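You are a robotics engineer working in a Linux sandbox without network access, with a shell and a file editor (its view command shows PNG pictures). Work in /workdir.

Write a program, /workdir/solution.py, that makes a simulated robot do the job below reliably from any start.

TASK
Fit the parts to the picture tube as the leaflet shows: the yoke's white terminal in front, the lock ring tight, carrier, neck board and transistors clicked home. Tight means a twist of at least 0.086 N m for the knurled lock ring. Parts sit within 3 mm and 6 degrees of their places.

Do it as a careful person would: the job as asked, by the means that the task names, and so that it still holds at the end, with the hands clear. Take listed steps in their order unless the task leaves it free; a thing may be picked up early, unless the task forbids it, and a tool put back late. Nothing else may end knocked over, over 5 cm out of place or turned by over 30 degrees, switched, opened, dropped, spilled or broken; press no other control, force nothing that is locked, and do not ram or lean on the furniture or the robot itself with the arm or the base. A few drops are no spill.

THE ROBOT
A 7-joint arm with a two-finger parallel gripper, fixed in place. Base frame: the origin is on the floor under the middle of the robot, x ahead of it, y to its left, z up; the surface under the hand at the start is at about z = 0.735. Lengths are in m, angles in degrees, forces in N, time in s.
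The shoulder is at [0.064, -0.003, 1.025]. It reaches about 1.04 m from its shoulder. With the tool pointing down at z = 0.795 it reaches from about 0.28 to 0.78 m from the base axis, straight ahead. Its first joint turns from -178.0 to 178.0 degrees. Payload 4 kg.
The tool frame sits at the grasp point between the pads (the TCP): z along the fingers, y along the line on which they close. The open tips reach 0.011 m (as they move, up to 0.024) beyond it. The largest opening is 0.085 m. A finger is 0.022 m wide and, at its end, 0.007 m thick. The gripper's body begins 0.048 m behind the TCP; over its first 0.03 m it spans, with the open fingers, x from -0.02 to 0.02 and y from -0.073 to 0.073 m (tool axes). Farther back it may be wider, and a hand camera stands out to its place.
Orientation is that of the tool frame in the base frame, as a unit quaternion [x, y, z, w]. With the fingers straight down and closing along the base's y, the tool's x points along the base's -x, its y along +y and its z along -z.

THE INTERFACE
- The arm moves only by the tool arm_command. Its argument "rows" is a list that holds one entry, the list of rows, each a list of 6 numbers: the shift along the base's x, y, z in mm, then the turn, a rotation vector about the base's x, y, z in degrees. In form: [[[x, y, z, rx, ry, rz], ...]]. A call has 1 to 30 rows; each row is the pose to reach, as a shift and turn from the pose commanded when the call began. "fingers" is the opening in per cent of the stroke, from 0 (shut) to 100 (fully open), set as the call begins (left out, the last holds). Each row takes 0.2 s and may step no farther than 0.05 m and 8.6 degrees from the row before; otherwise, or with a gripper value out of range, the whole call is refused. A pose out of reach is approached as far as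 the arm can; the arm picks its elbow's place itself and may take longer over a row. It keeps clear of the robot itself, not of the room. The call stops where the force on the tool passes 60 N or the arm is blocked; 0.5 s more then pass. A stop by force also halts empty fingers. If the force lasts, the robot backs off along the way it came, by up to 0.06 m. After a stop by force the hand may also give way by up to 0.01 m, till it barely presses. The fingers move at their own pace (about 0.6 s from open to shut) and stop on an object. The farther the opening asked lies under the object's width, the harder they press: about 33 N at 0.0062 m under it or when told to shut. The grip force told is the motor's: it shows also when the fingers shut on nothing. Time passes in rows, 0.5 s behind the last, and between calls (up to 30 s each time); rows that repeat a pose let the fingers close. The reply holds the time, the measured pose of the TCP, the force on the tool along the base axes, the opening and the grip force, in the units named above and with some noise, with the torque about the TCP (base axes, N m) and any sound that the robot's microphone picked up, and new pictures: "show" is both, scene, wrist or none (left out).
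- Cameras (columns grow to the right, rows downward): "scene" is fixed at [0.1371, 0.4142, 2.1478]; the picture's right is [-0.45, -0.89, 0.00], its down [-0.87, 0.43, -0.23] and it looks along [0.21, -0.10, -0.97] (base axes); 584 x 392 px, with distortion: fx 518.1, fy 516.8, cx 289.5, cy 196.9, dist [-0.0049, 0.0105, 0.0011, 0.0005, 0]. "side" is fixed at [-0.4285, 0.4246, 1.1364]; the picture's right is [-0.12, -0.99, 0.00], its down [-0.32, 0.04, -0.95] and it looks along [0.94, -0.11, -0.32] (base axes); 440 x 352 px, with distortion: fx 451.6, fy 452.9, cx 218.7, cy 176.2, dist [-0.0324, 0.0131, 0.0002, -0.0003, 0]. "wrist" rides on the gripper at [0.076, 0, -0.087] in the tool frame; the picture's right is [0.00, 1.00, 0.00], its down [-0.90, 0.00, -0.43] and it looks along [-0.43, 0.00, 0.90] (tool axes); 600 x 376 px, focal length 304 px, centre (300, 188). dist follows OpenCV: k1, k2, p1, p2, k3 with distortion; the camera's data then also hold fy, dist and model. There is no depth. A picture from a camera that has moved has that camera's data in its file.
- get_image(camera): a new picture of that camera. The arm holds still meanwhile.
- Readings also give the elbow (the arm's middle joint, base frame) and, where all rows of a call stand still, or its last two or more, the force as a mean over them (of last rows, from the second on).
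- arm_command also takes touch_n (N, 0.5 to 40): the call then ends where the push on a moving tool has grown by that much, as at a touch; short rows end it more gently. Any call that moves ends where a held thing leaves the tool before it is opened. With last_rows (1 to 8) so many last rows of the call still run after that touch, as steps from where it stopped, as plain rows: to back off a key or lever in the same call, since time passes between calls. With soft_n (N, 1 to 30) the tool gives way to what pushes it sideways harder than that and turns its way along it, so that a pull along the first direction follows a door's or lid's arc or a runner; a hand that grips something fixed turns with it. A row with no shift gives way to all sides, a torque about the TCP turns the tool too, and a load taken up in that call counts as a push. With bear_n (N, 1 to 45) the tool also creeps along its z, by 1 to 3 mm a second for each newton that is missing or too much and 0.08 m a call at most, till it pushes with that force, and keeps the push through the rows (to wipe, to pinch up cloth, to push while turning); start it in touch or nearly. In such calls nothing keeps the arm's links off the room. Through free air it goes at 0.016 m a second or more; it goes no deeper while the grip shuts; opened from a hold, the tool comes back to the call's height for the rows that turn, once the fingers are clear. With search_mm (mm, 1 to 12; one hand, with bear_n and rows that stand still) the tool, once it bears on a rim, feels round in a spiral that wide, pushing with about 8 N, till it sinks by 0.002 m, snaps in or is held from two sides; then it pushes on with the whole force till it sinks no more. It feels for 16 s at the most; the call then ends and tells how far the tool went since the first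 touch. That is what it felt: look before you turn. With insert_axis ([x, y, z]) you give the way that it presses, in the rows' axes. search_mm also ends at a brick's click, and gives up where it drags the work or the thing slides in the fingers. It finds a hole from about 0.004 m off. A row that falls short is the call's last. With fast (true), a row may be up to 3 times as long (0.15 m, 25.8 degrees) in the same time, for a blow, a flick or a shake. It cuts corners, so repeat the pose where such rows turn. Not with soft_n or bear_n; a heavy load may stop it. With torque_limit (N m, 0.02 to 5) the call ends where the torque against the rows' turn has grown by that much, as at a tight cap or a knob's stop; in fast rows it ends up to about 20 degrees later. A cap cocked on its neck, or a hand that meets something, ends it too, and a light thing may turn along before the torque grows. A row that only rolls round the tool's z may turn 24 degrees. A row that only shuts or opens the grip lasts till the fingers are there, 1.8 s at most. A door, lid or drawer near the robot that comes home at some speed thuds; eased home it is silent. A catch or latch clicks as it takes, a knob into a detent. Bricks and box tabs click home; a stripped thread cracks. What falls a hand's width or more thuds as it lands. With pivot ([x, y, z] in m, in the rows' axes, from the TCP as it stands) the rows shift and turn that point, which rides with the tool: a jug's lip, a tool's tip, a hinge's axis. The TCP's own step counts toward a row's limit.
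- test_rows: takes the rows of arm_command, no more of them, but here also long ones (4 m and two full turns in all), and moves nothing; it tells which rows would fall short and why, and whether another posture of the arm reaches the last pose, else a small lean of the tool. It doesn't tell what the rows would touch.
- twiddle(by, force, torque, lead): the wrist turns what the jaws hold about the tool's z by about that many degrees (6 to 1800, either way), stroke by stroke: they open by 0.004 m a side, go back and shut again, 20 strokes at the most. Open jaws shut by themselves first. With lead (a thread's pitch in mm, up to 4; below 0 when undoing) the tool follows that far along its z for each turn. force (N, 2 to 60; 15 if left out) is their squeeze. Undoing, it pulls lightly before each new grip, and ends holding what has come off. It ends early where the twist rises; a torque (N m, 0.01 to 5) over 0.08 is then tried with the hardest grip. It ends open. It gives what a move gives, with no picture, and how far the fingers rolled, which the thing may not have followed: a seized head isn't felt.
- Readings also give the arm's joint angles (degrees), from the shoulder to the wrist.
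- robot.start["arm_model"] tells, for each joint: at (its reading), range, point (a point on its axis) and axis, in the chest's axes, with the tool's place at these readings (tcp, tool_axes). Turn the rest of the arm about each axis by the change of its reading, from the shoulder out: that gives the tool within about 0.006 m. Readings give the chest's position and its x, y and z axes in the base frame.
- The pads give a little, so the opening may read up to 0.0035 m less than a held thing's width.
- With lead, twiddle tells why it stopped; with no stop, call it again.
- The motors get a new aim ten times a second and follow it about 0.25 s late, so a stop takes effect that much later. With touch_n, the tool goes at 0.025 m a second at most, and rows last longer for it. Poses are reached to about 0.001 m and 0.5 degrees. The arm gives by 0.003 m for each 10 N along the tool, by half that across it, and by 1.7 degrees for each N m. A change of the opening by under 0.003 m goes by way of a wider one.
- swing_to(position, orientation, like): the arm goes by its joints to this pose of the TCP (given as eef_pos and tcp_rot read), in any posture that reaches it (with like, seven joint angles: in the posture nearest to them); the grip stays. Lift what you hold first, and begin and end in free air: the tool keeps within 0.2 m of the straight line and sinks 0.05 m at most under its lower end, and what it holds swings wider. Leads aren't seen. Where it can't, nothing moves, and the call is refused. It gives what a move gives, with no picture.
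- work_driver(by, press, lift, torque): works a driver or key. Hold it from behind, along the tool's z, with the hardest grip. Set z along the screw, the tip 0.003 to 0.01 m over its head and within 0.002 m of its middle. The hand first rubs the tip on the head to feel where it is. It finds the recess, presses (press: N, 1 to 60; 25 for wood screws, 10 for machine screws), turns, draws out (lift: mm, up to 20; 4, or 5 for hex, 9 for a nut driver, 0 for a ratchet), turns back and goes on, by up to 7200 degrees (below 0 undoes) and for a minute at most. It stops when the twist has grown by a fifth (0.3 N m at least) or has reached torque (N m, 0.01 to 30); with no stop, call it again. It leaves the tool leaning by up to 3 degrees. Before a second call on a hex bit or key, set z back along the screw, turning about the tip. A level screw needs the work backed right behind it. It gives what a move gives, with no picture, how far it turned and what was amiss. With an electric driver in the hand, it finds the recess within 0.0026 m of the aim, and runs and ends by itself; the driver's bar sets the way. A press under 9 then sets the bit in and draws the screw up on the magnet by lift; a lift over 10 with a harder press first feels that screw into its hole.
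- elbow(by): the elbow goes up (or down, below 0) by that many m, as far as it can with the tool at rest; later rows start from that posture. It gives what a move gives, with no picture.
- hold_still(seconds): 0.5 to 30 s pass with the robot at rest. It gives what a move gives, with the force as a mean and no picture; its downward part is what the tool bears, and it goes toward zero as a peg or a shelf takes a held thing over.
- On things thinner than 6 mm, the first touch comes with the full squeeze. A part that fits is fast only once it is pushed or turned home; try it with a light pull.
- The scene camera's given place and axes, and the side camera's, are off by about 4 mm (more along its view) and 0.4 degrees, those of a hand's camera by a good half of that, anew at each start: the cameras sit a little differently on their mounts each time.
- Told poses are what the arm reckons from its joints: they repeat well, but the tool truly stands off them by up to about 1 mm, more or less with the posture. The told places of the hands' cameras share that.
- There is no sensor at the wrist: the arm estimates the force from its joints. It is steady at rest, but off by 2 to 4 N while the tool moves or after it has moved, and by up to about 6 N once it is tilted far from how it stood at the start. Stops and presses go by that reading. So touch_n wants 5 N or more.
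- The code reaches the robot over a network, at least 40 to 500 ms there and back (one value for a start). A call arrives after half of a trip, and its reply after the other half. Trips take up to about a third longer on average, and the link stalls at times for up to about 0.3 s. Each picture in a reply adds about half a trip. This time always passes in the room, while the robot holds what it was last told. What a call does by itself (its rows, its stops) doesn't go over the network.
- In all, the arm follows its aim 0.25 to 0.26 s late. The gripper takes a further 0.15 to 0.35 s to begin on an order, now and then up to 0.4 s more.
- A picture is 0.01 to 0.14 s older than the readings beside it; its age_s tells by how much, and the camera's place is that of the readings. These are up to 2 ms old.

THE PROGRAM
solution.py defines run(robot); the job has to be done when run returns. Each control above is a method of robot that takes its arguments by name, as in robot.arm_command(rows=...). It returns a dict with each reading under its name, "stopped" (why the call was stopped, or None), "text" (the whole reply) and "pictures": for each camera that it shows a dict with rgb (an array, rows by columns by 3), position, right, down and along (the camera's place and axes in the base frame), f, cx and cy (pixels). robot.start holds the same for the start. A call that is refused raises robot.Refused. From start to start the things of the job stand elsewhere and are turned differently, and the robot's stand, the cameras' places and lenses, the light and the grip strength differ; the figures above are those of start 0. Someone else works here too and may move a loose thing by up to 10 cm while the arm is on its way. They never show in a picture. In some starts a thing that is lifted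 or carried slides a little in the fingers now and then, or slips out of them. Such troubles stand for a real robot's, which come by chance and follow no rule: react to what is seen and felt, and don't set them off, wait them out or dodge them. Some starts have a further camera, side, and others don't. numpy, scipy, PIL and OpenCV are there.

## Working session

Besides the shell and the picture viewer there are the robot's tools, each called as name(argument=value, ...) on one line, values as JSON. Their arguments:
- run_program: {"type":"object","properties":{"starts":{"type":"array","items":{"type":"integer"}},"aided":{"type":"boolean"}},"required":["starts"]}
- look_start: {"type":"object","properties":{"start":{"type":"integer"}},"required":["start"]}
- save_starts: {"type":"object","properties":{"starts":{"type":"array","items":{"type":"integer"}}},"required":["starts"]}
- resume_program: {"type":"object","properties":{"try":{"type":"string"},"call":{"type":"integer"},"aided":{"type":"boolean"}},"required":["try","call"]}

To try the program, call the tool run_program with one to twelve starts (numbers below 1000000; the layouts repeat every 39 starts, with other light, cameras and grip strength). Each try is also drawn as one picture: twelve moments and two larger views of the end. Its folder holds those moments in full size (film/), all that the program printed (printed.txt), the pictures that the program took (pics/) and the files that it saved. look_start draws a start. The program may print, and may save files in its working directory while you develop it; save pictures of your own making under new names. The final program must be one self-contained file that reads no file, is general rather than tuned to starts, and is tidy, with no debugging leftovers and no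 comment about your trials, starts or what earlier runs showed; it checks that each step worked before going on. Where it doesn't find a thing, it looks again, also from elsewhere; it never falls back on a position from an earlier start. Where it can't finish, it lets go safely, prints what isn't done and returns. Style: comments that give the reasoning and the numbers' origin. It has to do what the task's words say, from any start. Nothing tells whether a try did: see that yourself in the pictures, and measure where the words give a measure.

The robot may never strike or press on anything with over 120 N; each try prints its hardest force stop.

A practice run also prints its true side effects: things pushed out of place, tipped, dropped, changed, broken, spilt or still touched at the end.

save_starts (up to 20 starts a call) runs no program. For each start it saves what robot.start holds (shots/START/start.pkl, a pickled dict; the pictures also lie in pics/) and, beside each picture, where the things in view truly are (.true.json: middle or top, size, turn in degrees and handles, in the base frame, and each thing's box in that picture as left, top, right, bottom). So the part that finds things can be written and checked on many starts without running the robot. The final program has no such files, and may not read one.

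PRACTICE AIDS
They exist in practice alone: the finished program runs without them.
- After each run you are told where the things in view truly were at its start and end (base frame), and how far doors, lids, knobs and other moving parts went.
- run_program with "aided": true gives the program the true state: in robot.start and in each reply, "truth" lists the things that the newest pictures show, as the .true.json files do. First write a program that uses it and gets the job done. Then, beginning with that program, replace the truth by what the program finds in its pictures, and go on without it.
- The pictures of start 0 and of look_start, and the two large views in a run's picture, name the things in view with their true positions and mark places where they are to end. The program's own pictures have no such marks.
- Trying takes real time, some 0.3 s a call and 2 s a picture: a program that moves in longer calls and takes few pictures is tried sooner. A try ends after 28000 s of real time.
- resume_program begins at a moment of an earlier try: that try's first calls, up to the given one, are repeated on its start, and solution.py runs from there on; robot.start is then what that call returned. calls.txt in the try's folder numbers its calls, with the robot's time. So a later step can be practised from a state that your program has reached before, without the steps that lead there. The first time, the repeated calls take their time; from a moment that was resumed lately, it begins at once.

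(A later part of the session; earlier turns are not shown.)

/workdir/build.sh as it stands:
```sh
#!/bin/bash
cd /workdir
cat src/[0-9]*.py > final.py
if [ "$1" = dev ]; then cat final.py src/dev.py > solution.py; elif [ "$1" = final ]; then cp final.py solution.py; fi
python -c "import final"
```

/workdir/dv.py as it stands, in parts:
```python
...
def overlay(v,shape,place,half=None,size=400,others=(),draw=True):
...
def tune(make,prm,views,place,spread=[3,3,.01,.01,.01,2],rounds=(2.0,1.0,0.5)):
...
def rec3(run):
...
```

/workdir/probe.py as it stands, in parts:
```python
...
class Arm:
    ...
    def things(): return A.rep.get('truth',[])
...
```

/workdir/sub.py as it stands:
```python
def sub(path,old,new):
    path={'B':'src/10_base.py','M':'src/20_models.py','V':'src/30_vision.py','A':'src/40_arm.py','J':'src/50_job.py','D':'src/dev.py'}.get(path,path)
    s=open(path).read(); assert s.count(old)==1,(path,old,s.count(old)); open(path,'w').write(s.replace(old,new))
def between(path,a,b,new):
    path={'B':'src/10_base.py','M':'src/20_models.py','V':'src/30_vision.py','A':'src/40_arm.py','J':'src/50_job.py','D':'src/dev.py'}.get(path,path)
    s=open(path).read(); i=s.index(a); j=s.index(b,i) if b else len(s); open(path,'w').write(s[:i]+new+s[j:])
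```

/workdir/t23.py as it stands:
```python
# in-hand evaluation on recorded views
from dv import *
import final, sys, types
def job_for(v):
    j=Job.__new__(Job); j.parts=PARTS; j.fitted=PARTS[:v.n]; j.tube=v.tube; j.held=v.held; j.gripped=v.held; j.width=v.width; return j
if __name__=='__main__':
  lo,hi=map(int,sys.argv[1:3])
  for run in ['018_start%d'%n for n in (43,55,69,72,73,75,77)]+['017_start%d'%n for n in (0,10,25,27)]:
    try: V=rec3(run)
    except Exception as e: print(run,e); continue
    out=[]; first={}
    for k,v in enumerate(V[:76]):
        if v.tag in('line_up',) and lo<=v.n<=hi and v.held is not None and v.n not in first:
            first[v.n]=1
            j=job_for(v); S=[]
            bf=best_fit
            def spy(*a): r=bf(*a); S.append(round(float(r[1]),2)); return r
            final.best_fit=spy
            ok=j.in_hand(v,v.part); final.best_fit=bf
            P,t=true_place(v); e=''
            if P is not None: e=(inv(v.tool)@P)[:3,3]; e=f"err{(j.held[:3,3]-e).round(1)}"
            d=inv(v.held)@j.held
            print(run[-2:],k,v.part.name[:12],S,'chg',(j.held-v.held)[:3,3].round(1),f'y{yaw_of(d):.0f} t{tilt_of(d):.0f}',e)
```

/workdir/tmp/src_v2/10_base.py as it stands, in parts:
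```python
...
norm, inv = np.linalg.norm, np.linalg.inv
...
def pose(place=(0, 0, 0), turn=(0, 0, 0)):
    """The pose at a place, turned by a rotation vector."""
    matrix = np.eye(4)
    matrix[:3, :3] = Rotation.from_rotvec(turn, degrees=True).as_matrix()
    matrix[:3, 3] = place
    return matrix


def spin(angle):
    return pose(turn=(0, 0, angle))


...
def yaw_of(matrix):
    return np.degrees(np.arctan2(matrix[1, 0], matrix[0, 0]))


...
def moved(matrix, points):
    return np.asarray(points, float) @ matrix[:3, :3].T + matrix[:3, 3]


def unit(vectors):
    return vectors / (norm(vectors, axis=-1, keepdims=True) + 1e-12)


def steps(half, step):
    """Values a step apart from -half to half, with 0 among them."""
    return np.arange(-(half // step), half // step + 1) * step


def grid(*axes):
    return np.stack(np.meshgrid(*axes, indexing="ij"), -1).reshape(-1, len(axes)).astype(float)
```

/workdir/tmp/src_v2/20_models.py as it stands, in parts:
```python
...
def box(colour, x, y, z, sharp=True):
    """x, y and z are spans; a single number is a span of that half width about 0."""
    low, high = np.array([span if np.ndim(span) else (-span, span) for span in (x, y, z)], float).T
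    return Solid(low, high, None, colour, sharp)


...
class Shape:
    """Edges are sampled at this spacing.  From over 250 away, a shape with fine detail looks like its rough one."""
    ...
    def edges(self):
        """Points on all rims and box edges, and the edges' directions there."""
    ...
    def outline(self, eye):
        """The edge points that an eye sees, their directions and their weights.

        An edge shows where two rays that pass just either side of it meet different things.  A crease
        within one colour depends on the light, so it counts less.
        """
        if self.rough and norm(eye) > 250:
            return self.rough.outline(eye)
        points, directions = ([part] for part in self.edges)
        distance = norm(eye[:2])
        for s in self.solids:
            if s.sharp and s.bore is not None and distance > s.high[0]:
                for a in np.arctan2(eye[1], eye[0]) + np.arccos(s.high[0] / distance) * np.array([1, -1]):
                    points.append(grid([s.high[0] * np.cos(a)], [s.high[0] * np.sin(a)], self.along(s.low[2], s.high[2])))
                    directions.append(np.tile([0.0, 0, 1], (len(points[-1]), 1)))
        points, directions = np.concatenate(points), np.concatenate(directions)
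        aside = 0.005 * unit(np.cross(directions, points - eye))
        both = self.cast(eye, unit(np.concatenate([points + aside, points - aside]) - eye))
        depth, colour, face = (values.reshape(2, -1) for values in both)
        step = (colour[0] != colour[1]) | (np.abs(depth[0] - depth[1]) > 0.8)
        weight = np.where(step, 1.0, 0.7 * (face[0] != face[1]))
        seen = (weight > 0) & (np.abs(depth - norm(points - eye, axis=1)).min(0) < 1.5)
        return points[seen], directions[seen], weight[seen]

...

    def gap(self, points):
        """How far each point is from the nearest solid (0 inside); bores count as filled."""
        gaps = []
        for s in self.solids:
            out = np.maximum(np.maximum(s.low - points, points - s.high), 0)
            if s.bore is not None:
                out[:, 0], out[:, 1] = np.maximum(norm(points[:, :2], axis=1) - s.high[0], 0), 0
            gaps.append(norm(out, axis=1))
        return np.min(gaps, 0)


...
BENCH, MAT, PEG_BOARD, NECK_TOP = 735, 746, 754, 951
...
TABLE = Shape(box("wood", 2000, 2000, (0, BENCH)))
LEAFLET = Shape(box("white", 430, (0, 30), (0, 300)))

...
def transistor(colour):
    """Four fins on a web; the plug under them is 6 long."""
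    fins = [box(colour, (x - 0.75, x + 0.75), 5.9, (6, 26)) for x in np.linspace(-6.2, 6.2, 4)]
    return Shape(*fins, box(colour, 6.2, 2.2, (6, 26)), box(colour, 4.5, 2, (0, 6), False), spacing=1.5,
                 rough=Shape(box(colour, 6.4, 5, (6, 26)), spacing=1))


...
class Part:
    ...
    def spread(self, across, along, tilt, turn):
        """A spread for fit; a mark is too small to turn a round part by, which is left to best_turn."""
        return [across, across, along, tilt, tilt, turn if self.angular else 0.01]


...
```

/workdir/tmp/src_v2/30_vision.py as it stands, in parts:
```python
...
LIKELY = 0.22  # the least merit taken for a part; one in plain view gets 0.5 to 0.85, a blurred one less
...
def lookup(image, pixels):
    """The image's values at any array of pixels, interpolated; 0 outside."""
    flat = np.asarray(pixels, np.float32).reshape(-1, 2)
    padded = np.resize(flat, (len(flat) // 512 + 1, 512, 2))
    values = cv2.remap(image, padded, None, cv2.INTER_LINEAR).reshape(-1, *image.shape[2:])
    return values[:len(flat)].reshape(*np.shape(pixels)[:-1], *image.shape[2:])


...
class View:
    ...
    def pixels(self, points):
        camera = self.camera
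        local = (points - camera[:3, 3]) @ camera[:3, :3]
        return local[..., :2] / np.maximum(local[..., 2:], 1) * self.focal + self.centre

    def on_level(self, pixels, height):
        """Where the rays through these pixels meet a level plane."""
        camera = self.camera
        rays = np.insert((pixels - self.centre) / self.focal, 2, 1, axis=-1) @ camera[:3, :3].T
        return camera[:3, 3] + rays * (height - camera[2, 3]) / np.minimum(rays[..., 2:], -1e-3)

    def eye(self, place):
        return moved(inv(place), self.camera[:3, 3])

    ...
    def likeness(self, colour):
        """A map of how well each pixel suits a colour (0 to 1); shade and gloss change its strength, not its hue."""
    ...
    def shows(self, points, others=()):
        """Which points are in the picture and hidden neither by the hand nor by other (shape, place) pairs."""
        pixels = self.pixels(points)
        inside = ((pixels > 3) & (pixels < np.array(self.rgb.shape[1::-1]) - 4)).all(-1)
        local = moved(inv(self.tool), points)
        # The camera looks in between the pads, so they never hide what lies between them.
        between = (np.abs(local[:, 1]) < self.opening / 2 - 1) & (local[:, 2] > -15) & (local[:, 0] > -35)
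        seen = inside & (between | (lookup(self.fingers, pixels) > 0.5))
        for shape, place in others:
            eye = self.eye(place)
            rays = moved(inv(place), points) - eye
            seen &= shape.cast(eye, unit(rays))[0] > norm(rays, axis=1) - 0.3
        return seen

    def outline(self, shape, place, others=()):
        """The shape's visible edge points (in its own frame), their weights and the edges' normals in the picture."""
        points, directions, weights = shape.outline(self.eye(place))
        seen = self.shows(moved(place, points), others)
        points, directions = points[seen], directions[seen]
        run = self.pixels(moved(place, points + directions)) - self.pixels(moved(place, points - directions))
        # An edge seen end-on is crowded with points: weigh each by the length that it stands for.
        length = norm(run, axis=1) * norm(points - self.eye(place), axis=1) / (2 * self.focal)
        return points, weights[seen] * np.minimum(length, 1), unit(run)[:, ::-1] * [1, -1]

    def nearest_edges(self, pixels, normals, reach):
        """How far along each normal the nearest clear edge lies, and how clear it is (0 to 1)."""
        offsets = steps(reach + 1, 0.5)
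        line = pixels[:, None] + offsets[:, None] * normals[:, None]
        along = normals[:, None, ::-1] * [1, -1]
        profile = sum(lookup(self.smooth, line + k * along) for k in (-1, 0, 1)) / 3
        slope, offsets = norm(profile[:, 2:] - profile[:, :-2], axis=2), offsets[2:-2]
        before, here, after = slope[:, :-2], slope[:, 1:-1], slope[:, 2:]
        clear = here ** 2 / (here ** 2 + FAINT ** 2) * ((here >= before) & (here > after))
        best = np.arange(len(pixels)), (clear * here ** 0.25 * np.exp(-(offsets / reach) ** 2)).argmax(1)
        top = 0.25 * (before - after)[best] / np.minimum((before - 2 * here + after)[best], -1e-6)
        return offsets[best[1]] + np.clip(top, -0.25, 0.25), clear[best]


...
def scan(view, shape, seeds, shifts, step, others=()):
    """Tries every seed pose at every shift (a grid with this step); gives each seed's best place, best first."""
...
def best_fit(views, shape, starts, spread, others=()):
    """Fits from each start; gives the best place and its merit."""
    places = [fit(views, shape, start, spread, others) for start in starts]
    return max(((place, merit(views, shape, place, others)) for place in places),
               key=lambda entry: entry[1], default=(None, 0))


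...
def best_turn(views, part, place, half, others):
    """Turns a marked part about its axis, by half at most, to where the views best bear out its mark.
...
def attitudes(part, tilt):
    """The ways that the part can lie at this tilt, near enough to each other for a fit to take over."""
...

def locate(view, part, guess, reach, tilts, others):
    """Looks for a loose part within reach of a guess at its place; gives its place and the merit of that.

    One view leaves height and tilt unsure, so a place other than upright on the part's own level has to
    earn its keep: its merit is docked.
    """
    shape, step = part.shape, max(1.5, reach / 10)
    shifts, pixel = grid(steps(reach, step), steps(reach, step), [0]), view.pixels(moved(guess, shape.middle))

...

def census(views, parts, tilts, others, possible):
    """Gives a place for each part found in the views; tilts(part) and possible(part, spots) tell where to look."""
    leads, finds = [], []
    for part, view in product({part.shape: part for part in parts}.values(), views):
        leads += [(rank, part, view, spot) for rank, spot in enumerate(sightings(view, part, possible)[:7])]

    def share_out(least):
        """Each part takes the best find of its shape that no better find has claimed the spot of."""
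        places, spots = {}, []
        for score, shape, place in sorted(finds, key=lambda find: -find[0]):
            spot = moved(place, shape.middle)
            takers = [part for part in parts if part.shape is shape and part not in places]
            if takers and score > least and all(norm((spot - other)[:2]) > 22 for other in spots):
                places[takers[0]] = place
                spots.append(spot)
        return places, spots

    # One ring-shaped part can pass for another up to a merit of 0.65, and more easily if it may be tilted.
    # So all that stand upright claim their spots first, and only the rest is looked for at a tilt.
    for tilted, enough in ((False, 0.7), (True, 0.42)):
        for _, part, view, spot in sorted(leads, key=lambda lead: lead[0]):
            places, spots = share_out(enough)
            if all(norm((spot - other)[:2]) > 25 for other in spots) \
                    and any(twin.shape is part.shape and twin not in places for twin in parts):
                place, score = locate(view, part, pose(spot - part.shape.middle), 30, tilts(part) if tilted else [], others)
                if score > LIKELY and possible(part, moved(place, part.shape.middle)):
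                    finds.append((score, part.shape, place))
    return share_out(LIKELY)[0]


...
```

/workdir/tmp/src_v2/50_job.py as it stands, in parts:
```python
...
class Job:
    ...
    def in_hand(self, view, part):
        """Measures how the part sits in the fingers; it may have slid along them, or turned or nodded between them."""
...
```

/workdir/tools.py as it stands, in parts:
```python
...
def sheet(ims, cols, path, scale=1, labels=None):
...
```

View /workdir/tmp/b.png

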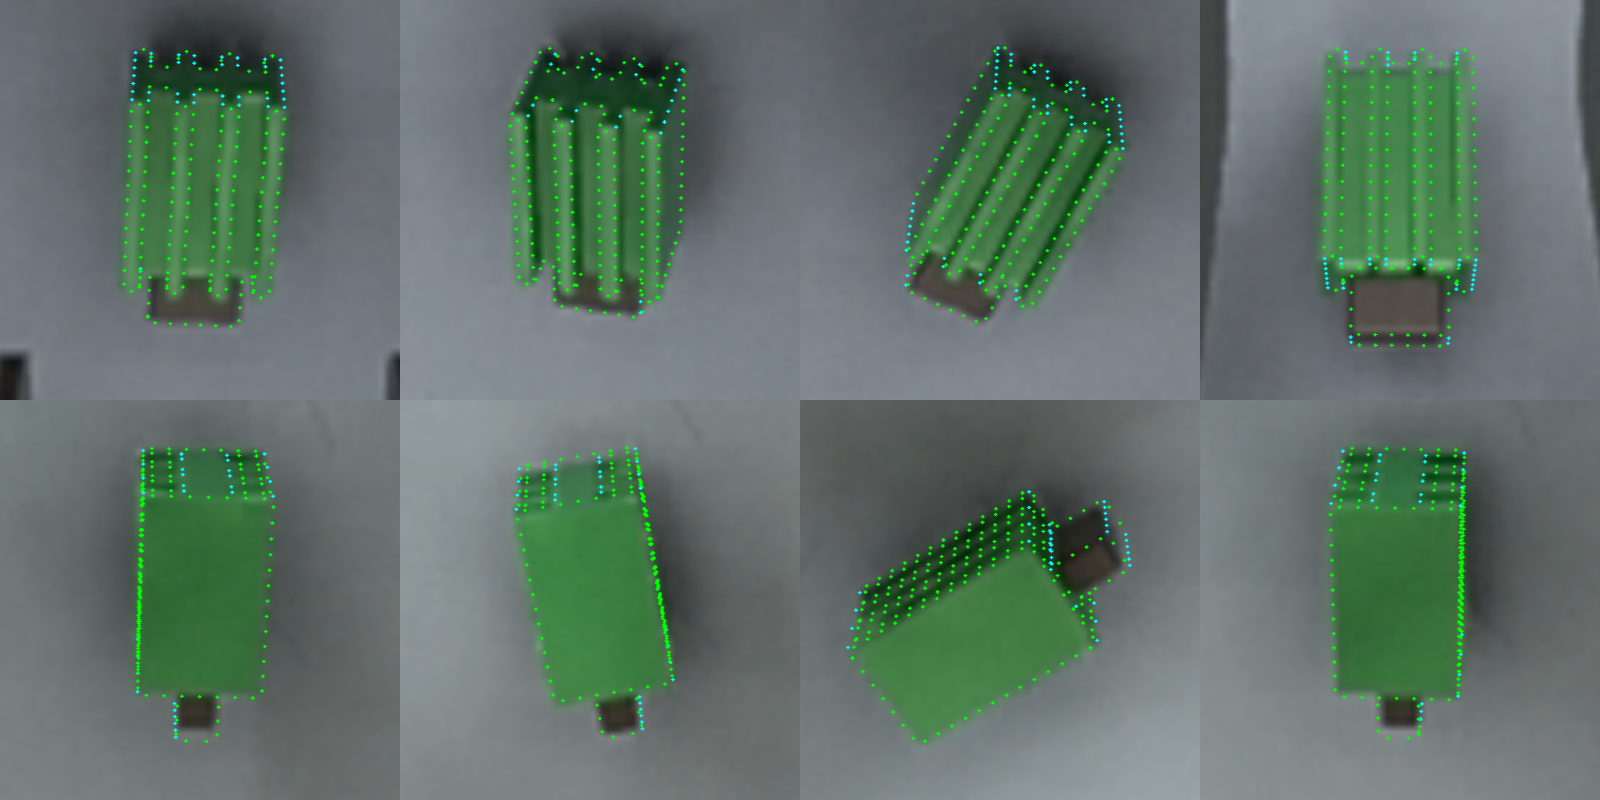

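```bash
cd /workdir; cat > tmp/e.py <<'E'
from sub import *
sub('M','''        An edge shows where two rays that pass just either side of it meet different things.  A crease
        within one colour depends on the light, so it counts less.''','''        An edge shows where two rays that pass just either side of it meet different things.  A crease or
        step within one colour depends on the light, so it counts less.''')
sub('M','''        step = (colour[0] != colour[1]) | (np.abs(depth[0] - depth[1]) > 0.8)
        weight = np.where(step, 1.0, 0.7 * (face[0] != face[1]))''','''        crease = (face[0] != face[1]) | (np.abs(depth[0] - depth[1]) > 0.8)
        weight = np.where(colour[0] != colour[1], 1.0, 0.6 * crease)''')
sub('M','''box(colour, 4.5, 2, (0, 6), False), spacing=1.5,''','''box(colour, 4.5, 1.8, (0.5, 6)), spacing=1.5,''')
sub('M','"""Four fins on a web; the plug under them is 6 long."""','"""Four fins on a web, and a plug.  The plug is black, but it seldom shows, so only its edges count."""')
sub('M','''        """How far each point is from the nearest solid (0 inside); bores count as filled."""
        gaps = []
        for s in self.solids:
            out = np.maximum(np.maximum(s.low - points, points - s.high), 0)
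''','''        """How far each point is from the nearest solid.  The hand comes from above, so all under a solid is in it."""
        gaps = []
        for s in self.solids:
            out = np.maximum(np.maximum((s.low - points) * [1, 1, 0], points - s.high), 0)
''')
sub('V','(np.abs(local[:, 1]) < self.opening / 2 - 1)','(np.abs(local[:, 1]) < self.opening / 2 + 0.5)')
between('V','        points, directions = points[seen], directions[seen]\n','    def nearest_edges','''        points, directions = points[seen], directions[seen]
        run = self.pixels(moved(place, points + directions)) - self.pixels(moved(place, points - directions))
        # Points crowd where an edge is seen end-on or several line up.  So each is weighed by the length that it
        # stands for, and a patch of the picture as wide as their spacing holds a weight of 1.5 at most.
        scale = self.focal / norm(self.eye(place) - shape.middle)
        weights = weights[seen] * np.minimum(norm(run, axis=1) / (2 * scale), 1)
        patch = np.unique(np.round(self.pixels(moved(place, points)) / (scale * shape.spacing)) @ [1, 1e4], return_inverse=True)[1]
        return points, weights / np.maximum(np.bincount(patch, weights)[patch] / 1.5, 1), unit(run)[:, ::-1] * [1, -1]

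''')
between('V','def locate(','def census(','''def locate(views, part, guess, reach, tilts, others):
    """Looks for a loose part within reach of a guess at its place; gives its place and the merit of that.

    The last view is searched and all are fitted.  One view leaves height and tilt unsure, so a place other
    than upright on the part's own level has to earn its keep: its merit is docked.
    """
    view, shape, step = views[-1], part.shape, max(1.5, reach / 10)
    shifts, pixel = grid(steps(reach, step), steps(reach, step), [0]), view.pixels(moved(guess, shape.middle))

    def starts(tilt):
        seeds = []
        for attitude in (spin(yaw_of(guess)) @ way for way in attitudes(part, tilt)):
            middle = moved(attitude, shape.middle)
            height = MAT + middle[2] - shape.foot(attitude) if tilt > 45 else part.level + shape.middle[2] * (not tilt)
            seeds.append(pose(view.on_level(pixel, height) - middle) @ attitude)
        return scan(view, shape, seeds, shifts, step, others)[:4 if tilt else 2]

    def consider(places, spread, docked):
        place, score = best_fit(views, shape, places, spread, others)
        if score > LIKELY and part.marked:
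            turned, _ = best_turn(views, part, place, part.period / 2, others)
            place, score = best_fit(views, shape, [turned], spread, others)
        return place, score - docked

    upright, loose = part.spread(3, 0.3, 0.01, 5), part.spread(4, 5, 8, 8)
    options = [consider(starts(0), upright, 0)]
    place, score = options[0]
    if score > 0.6 or not tilts:
        return place, score
    if score > LIKELY / 2:
        for level in {BENCH, MAT, PEG_BOARD if part.holder else MAT} - {part.level}:
            middle = view.on_level(view.pixels(moved(place, shape.middle)), level + shape.middle[2])
            options.append(consider([pose(middle - moved(place, shape.middle)) @ place], upright, 0.04))
    for places in [[guess] + [place] * (place is not None), *map(starts, tilts)]:
        options.append(consider(places, loose, 0.1 / len(views)))
    return max(options, key=lambda option: option[1])


''')
sub('V','place, score = locate(view, part, pose(','place, score = locate([view], part, pose(')
sub('M','''    def gap(self, points):''','''    def foot(self, place):
        """The height of its lowest point at this place."""
        return moved(place, self.edges[0])[:, 2].min()

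    def gap(self, points):''')
sub('M','LEAFLET = Shape(box("white", 430, (0, 30), (0, 300)))','LEAFLET = Shape(box("white", 235, (0, 30), (0, 300)))')
open('src/30_vision.py','a').write('''
def find_leaflet(views, mat):
    """The middle of the leaflet's foot: the line behind the mat, 420 long, at which bare bench turns to white paper."""
    def contrast(foot, half):
        spots = moved(foot, grid(steps(half, 10), [-4, 4], [0]))
        white = np.max([lookup(view.likeness("white"), view.pixels(spots)) for view in views], 0)
        return white[1::2].sum() - white[::2].sum()

    lines = (mat @ pose((0, across, BENCH), (0, 0, yaw)) for across, yaw in product(range(210, 300, 2), steps(12, 1)))
    line = max(lines, key=lambda foot: contrast(foot, 400))
    return max((line @ pose((along, 0, 0)) for along in steps(250, 10)), key=lambda foot: contrast(foot, 210))

''')
E
python tmp/e.py 2>&1 || PYTHONPATH=. python tmp/e.py; tail -c 1500 src/30_vision.py | head -20; ./build.sh; python t23.py 13 15
```

```text
-0.25, 0.25)
    sizes = [np.round(2 * MAT_SHAPE.high[1::-1] / cell).astype(int) + 12 * k for k in (-1, 0, 1)]
    best = (-np.inf,)
    for yaw in range(-90, 90, 2):
        level = cv2.warpAffine(blue, cv2.getRotationMatrix2D((len(span) // 2,) * 2, -yaw, 1), blue.shape)
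        sums = np.diff([cv2.boxFilter(level, -1, tuple(size), normalize=False) for size in sizes], axis=0)
        inside, outside = sums / np.diff(np.prod(sizes, 1))[:, None, None]  # two bands along the mat's edge
        i, j = np.unravel_index((inside - outside).argmax(), blue.shape)
        best = max(best, (inside[i, j] - outside[i, j], yaw, span[i], span[j]))
    contrast, yaw, x, y = best
    place = pose((400, 0, 0), (0, 0, yaw)) @ pose((x, y, 0))
    return place @ spin(180 * (place[:2, 3] @ place[:2, 1] < 0)), contrast



def find_leaflet(views, mat):
    """The middle of the leaflet's foot: the line behind the mat, 420 long, at which bare bench turns to white paper."""
    def contrast(foot, half):
        spots = moved(foot, grid(steps(half, 10), [-4, 4], [0]))
        white = np.max([lookup(view.likeness("white"), view.pixels(spots)) for view in views], 0)
43 66 red transist [0.34, 0.36] chg [0.5 0.  0.1] y-0 t0 err[0.7 0.8 0.9]
43 69 green transi [0.3, 0.42] chg [-2.4  0.1  4.8] y-1 t2 err[-2.6  1.3  4.9]
43 72 blue transis [0.24, 0.33] chg [ 0.5 -0.6 -6. ] y-6 t20 
55 70 red transist [0.49, 0.5] chg [-0.2 -1.1  0.1] y0 t1 err[-0.7  1.   0.2]
55 74 green transi [0.44, 0.45] chg [-2.3 -0.9  0. ] y1 t0 err[-0.3  0.4  0.4]
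69 61 red transist [0.41, 0.49] chg [-2.1  0.5  3.3] y-1 t2 err[-1.7  0.1  2.4]
72 60 red transist [0.47, 0.47] chg [-0.2 -0.5 -0. ] y-1 t0 err[0.6 0.  1. ]
72 63 green transi [0.48, 0.5] chg [-1.4 -1.   0. ] y-0 t0 err[ 0.  -0.6  1. ]
72 66 blue transis [0.47, 0.48] chg [ 0.1 -0.9  0. ] y-0 t0 
73 66 red transist [0.4, 0.46] chg [-0.2 -0.5  0. ] y0 t1 err[-0.2  0.5  0.9]
73 70 green transi [0.46, 0.49] chg [-1.7 -0.5  0. ] y1 t1 err[-0.2  0.6  0.9]
73 73 blue transis [0.48, 0.5] chg [-0.6 -0.4 -0. ] y0 t0 
75 69 red transist [0.41, 0.45] chg [-0.4  1.8  0. ] y-0 t0 err[-0.6 -0.3 -0. ]
77 60 red transist [0.49, 0.46] chg [0.4 1.5 0. ] y1 t0 err[0.7 0.2 0. ]
77 63 green transi [0.46, 0.42] chg [-0.7  1.3 -0. ] y0 t0 err[0.2 0.2 0.7]
77 66 blue transis [0.52, 0.48] chg [ 0.1  1.7 -0. ] y1 t0 
```

```bash
cd /workdir; cat > t25.py <<'E'
from t23 import *
def make(fx=6.2,ft=0.75,fy=5.9,web=2.2,z0=6,z1=26):
    c='green'
    fins = [box(c, (x - ft, x + ft), fy, (z0, z1)) for x in np.linspace(-fx, fx, 4)]
    return Shape(*fins, box(c, fx, web, (z0, z1)), spacing=1.5)
ims=[]
for run,k in (('018_start43',69),('018_start69',61),('018_start73',66),('018_start77',60),('018_start72',63),('018_start55',74)):
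    V=rec3(run); v=V[k]; j=job_for(v); sh=v.part.shape
    e=v.tool@v.held
    shifts = grid(steps(4, 0.5), steps(2.5, 0.5), [0]) @ v.tool[:3, :3].T
    P,s=best_fit([v],sh,[e,*scan(v,sh,[e],shifts,0.5,v.scenery)],[1,1,.3,1,1,2],v.scenery)
    j.in_hand(v,v.part)
    if len(ims)<8: ims+=[overlay(v,sh,P,half=40,size=450,draw=False),overlay(v,sh,P,half=40,size=450),overlay(v,sh,v.tool@j.held,half=40,size=450)]
    tune(make,dict(fx=6.2,ft=0.75,fy=5.9,web=2.2,z0=6),[v],P,[2,2,.01,.01,.01,2],(1.0,0.5))
    v=V[k-1]; P,_=locate([v],v.part,v.place,10,[],v.scenery)
    tune(make,dict(fx=6.2,ft=0.75,fy=5.9,web=2.2,z0=6),[v],P,[2,2,.01,.01,.01,2],(1.0,0.5))
sheet(ims,3,'tmp/b.png')
E
python t25.py
```

```text
{'fx': 5.9, 'ft': 0.75, 'fy': 5.5, 'web': 2.4, 'z0': 5.0} 0.902Traceback (most recent call last):
  File "/workdir/t25.py", line 15, in <module>
    v=V[k-1]; P,_=locate([v],v.part,v.place,10,[],v.scenery)
                  ~~~~~~^^^^^^^^^^^^^^^^^^^^^^^^^^^^^^^^^^^^
  File "/workdir/final.py", line 621, in locate
    shifts, pixel = grid(steps(reach, step), steps(reach, step), [0]), view.pixels(moved(guess, shape.middle))
                                                                                   ~~~~~^^^^^^^^^^^^^^^^^^^^^
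  File "/workdir/final.py", line 60, in moved
    return np.asarray(points, float) @ matrix[:3, :3].T + matrix[:3, 3]
                                       ~~~~~~^^^^^^^^
TypeError: 'NoneType' object is not subscriptable
```

View /workdir/tmp/b.png

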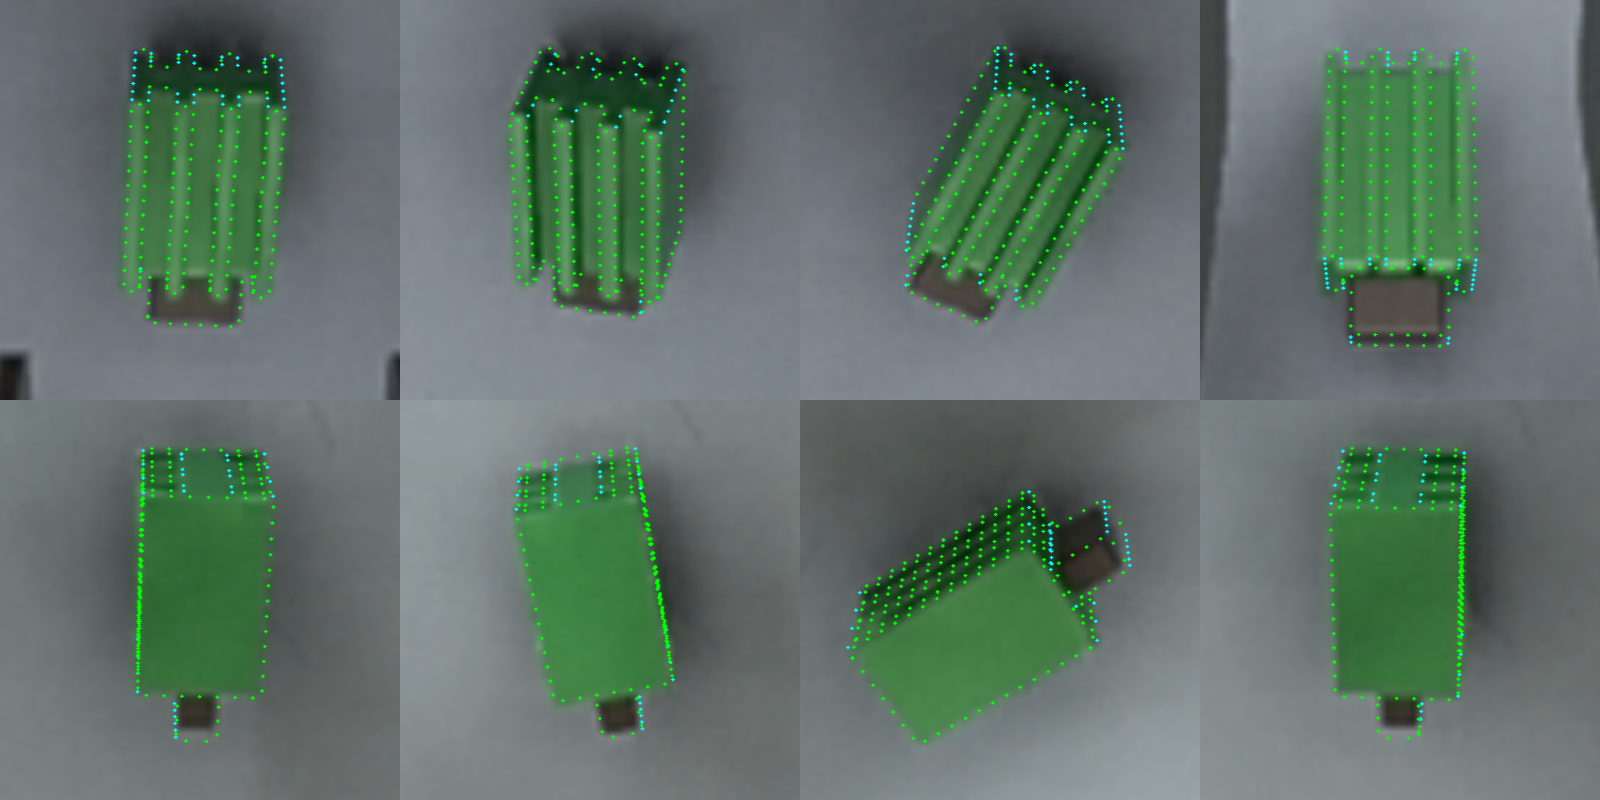

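```bash
cd /workdir; sed -i 's/v.part,v.place,10/v.part,true_place(v)[0],10/' t25.py; python t25.py
```

```text
{'fx': 5.9, 'ft': 0.75, 'fy': 5.5, 'web': 2.4, 'z0': 5.0} 0.902
{'fx': 6.2, 'ft': 1.15, 'fy': 5.6, 'web': 2.3, 'z0': 6.9} 1.232
{'fx': 6.0, 'ft': 0.85, 'fy': 5.7, 'web': 2.4, 'z0': 6.1} 1.127
{'fx': 6.2, 'ft': 0.85, 'fy': 5.8, 'web': 2.4, 'z0': 6.5} 1.262
{'fx': 6.2, 'ft': 0.85, 'fy': 5.6, 'web': 2.4, 'z0': 5.9} 1.054
{'fx': 6.2, 'ft': 0.85, 'fy': 5.9, 'web': 2.2, 'z0': 6.2} 1.335
{'fx': 6.1, 'ft': 0.85, 'fy': 5.9, 'web': 2.3, 'z0': 6.2} 1.178
{'fx': 6.2, 'ft': 0.75, 'fy': 5.9, 'web': 2.0, 'z0': 6.4} 1.37
{'fx': 6.1, 'ft': 0.85, 'fy': 5.4, 'web': 2.1, 'z0': 6.1} 1.227
{'fx': 6.2, 'ft': 0.85, 'fy': 5.8, 'web': 2.5, 'z0': 6.6} 1.344
{'fx': 6.1, 'ft': 0.85, 'fy': 5.8, 'web': 2.5, 'z0': 5.8} 1.172
{'fx': 6.2, 'ft': 0.85, 'fy': 5.8, 'web': 2.5, 'z0': 6.8} 1.315
```

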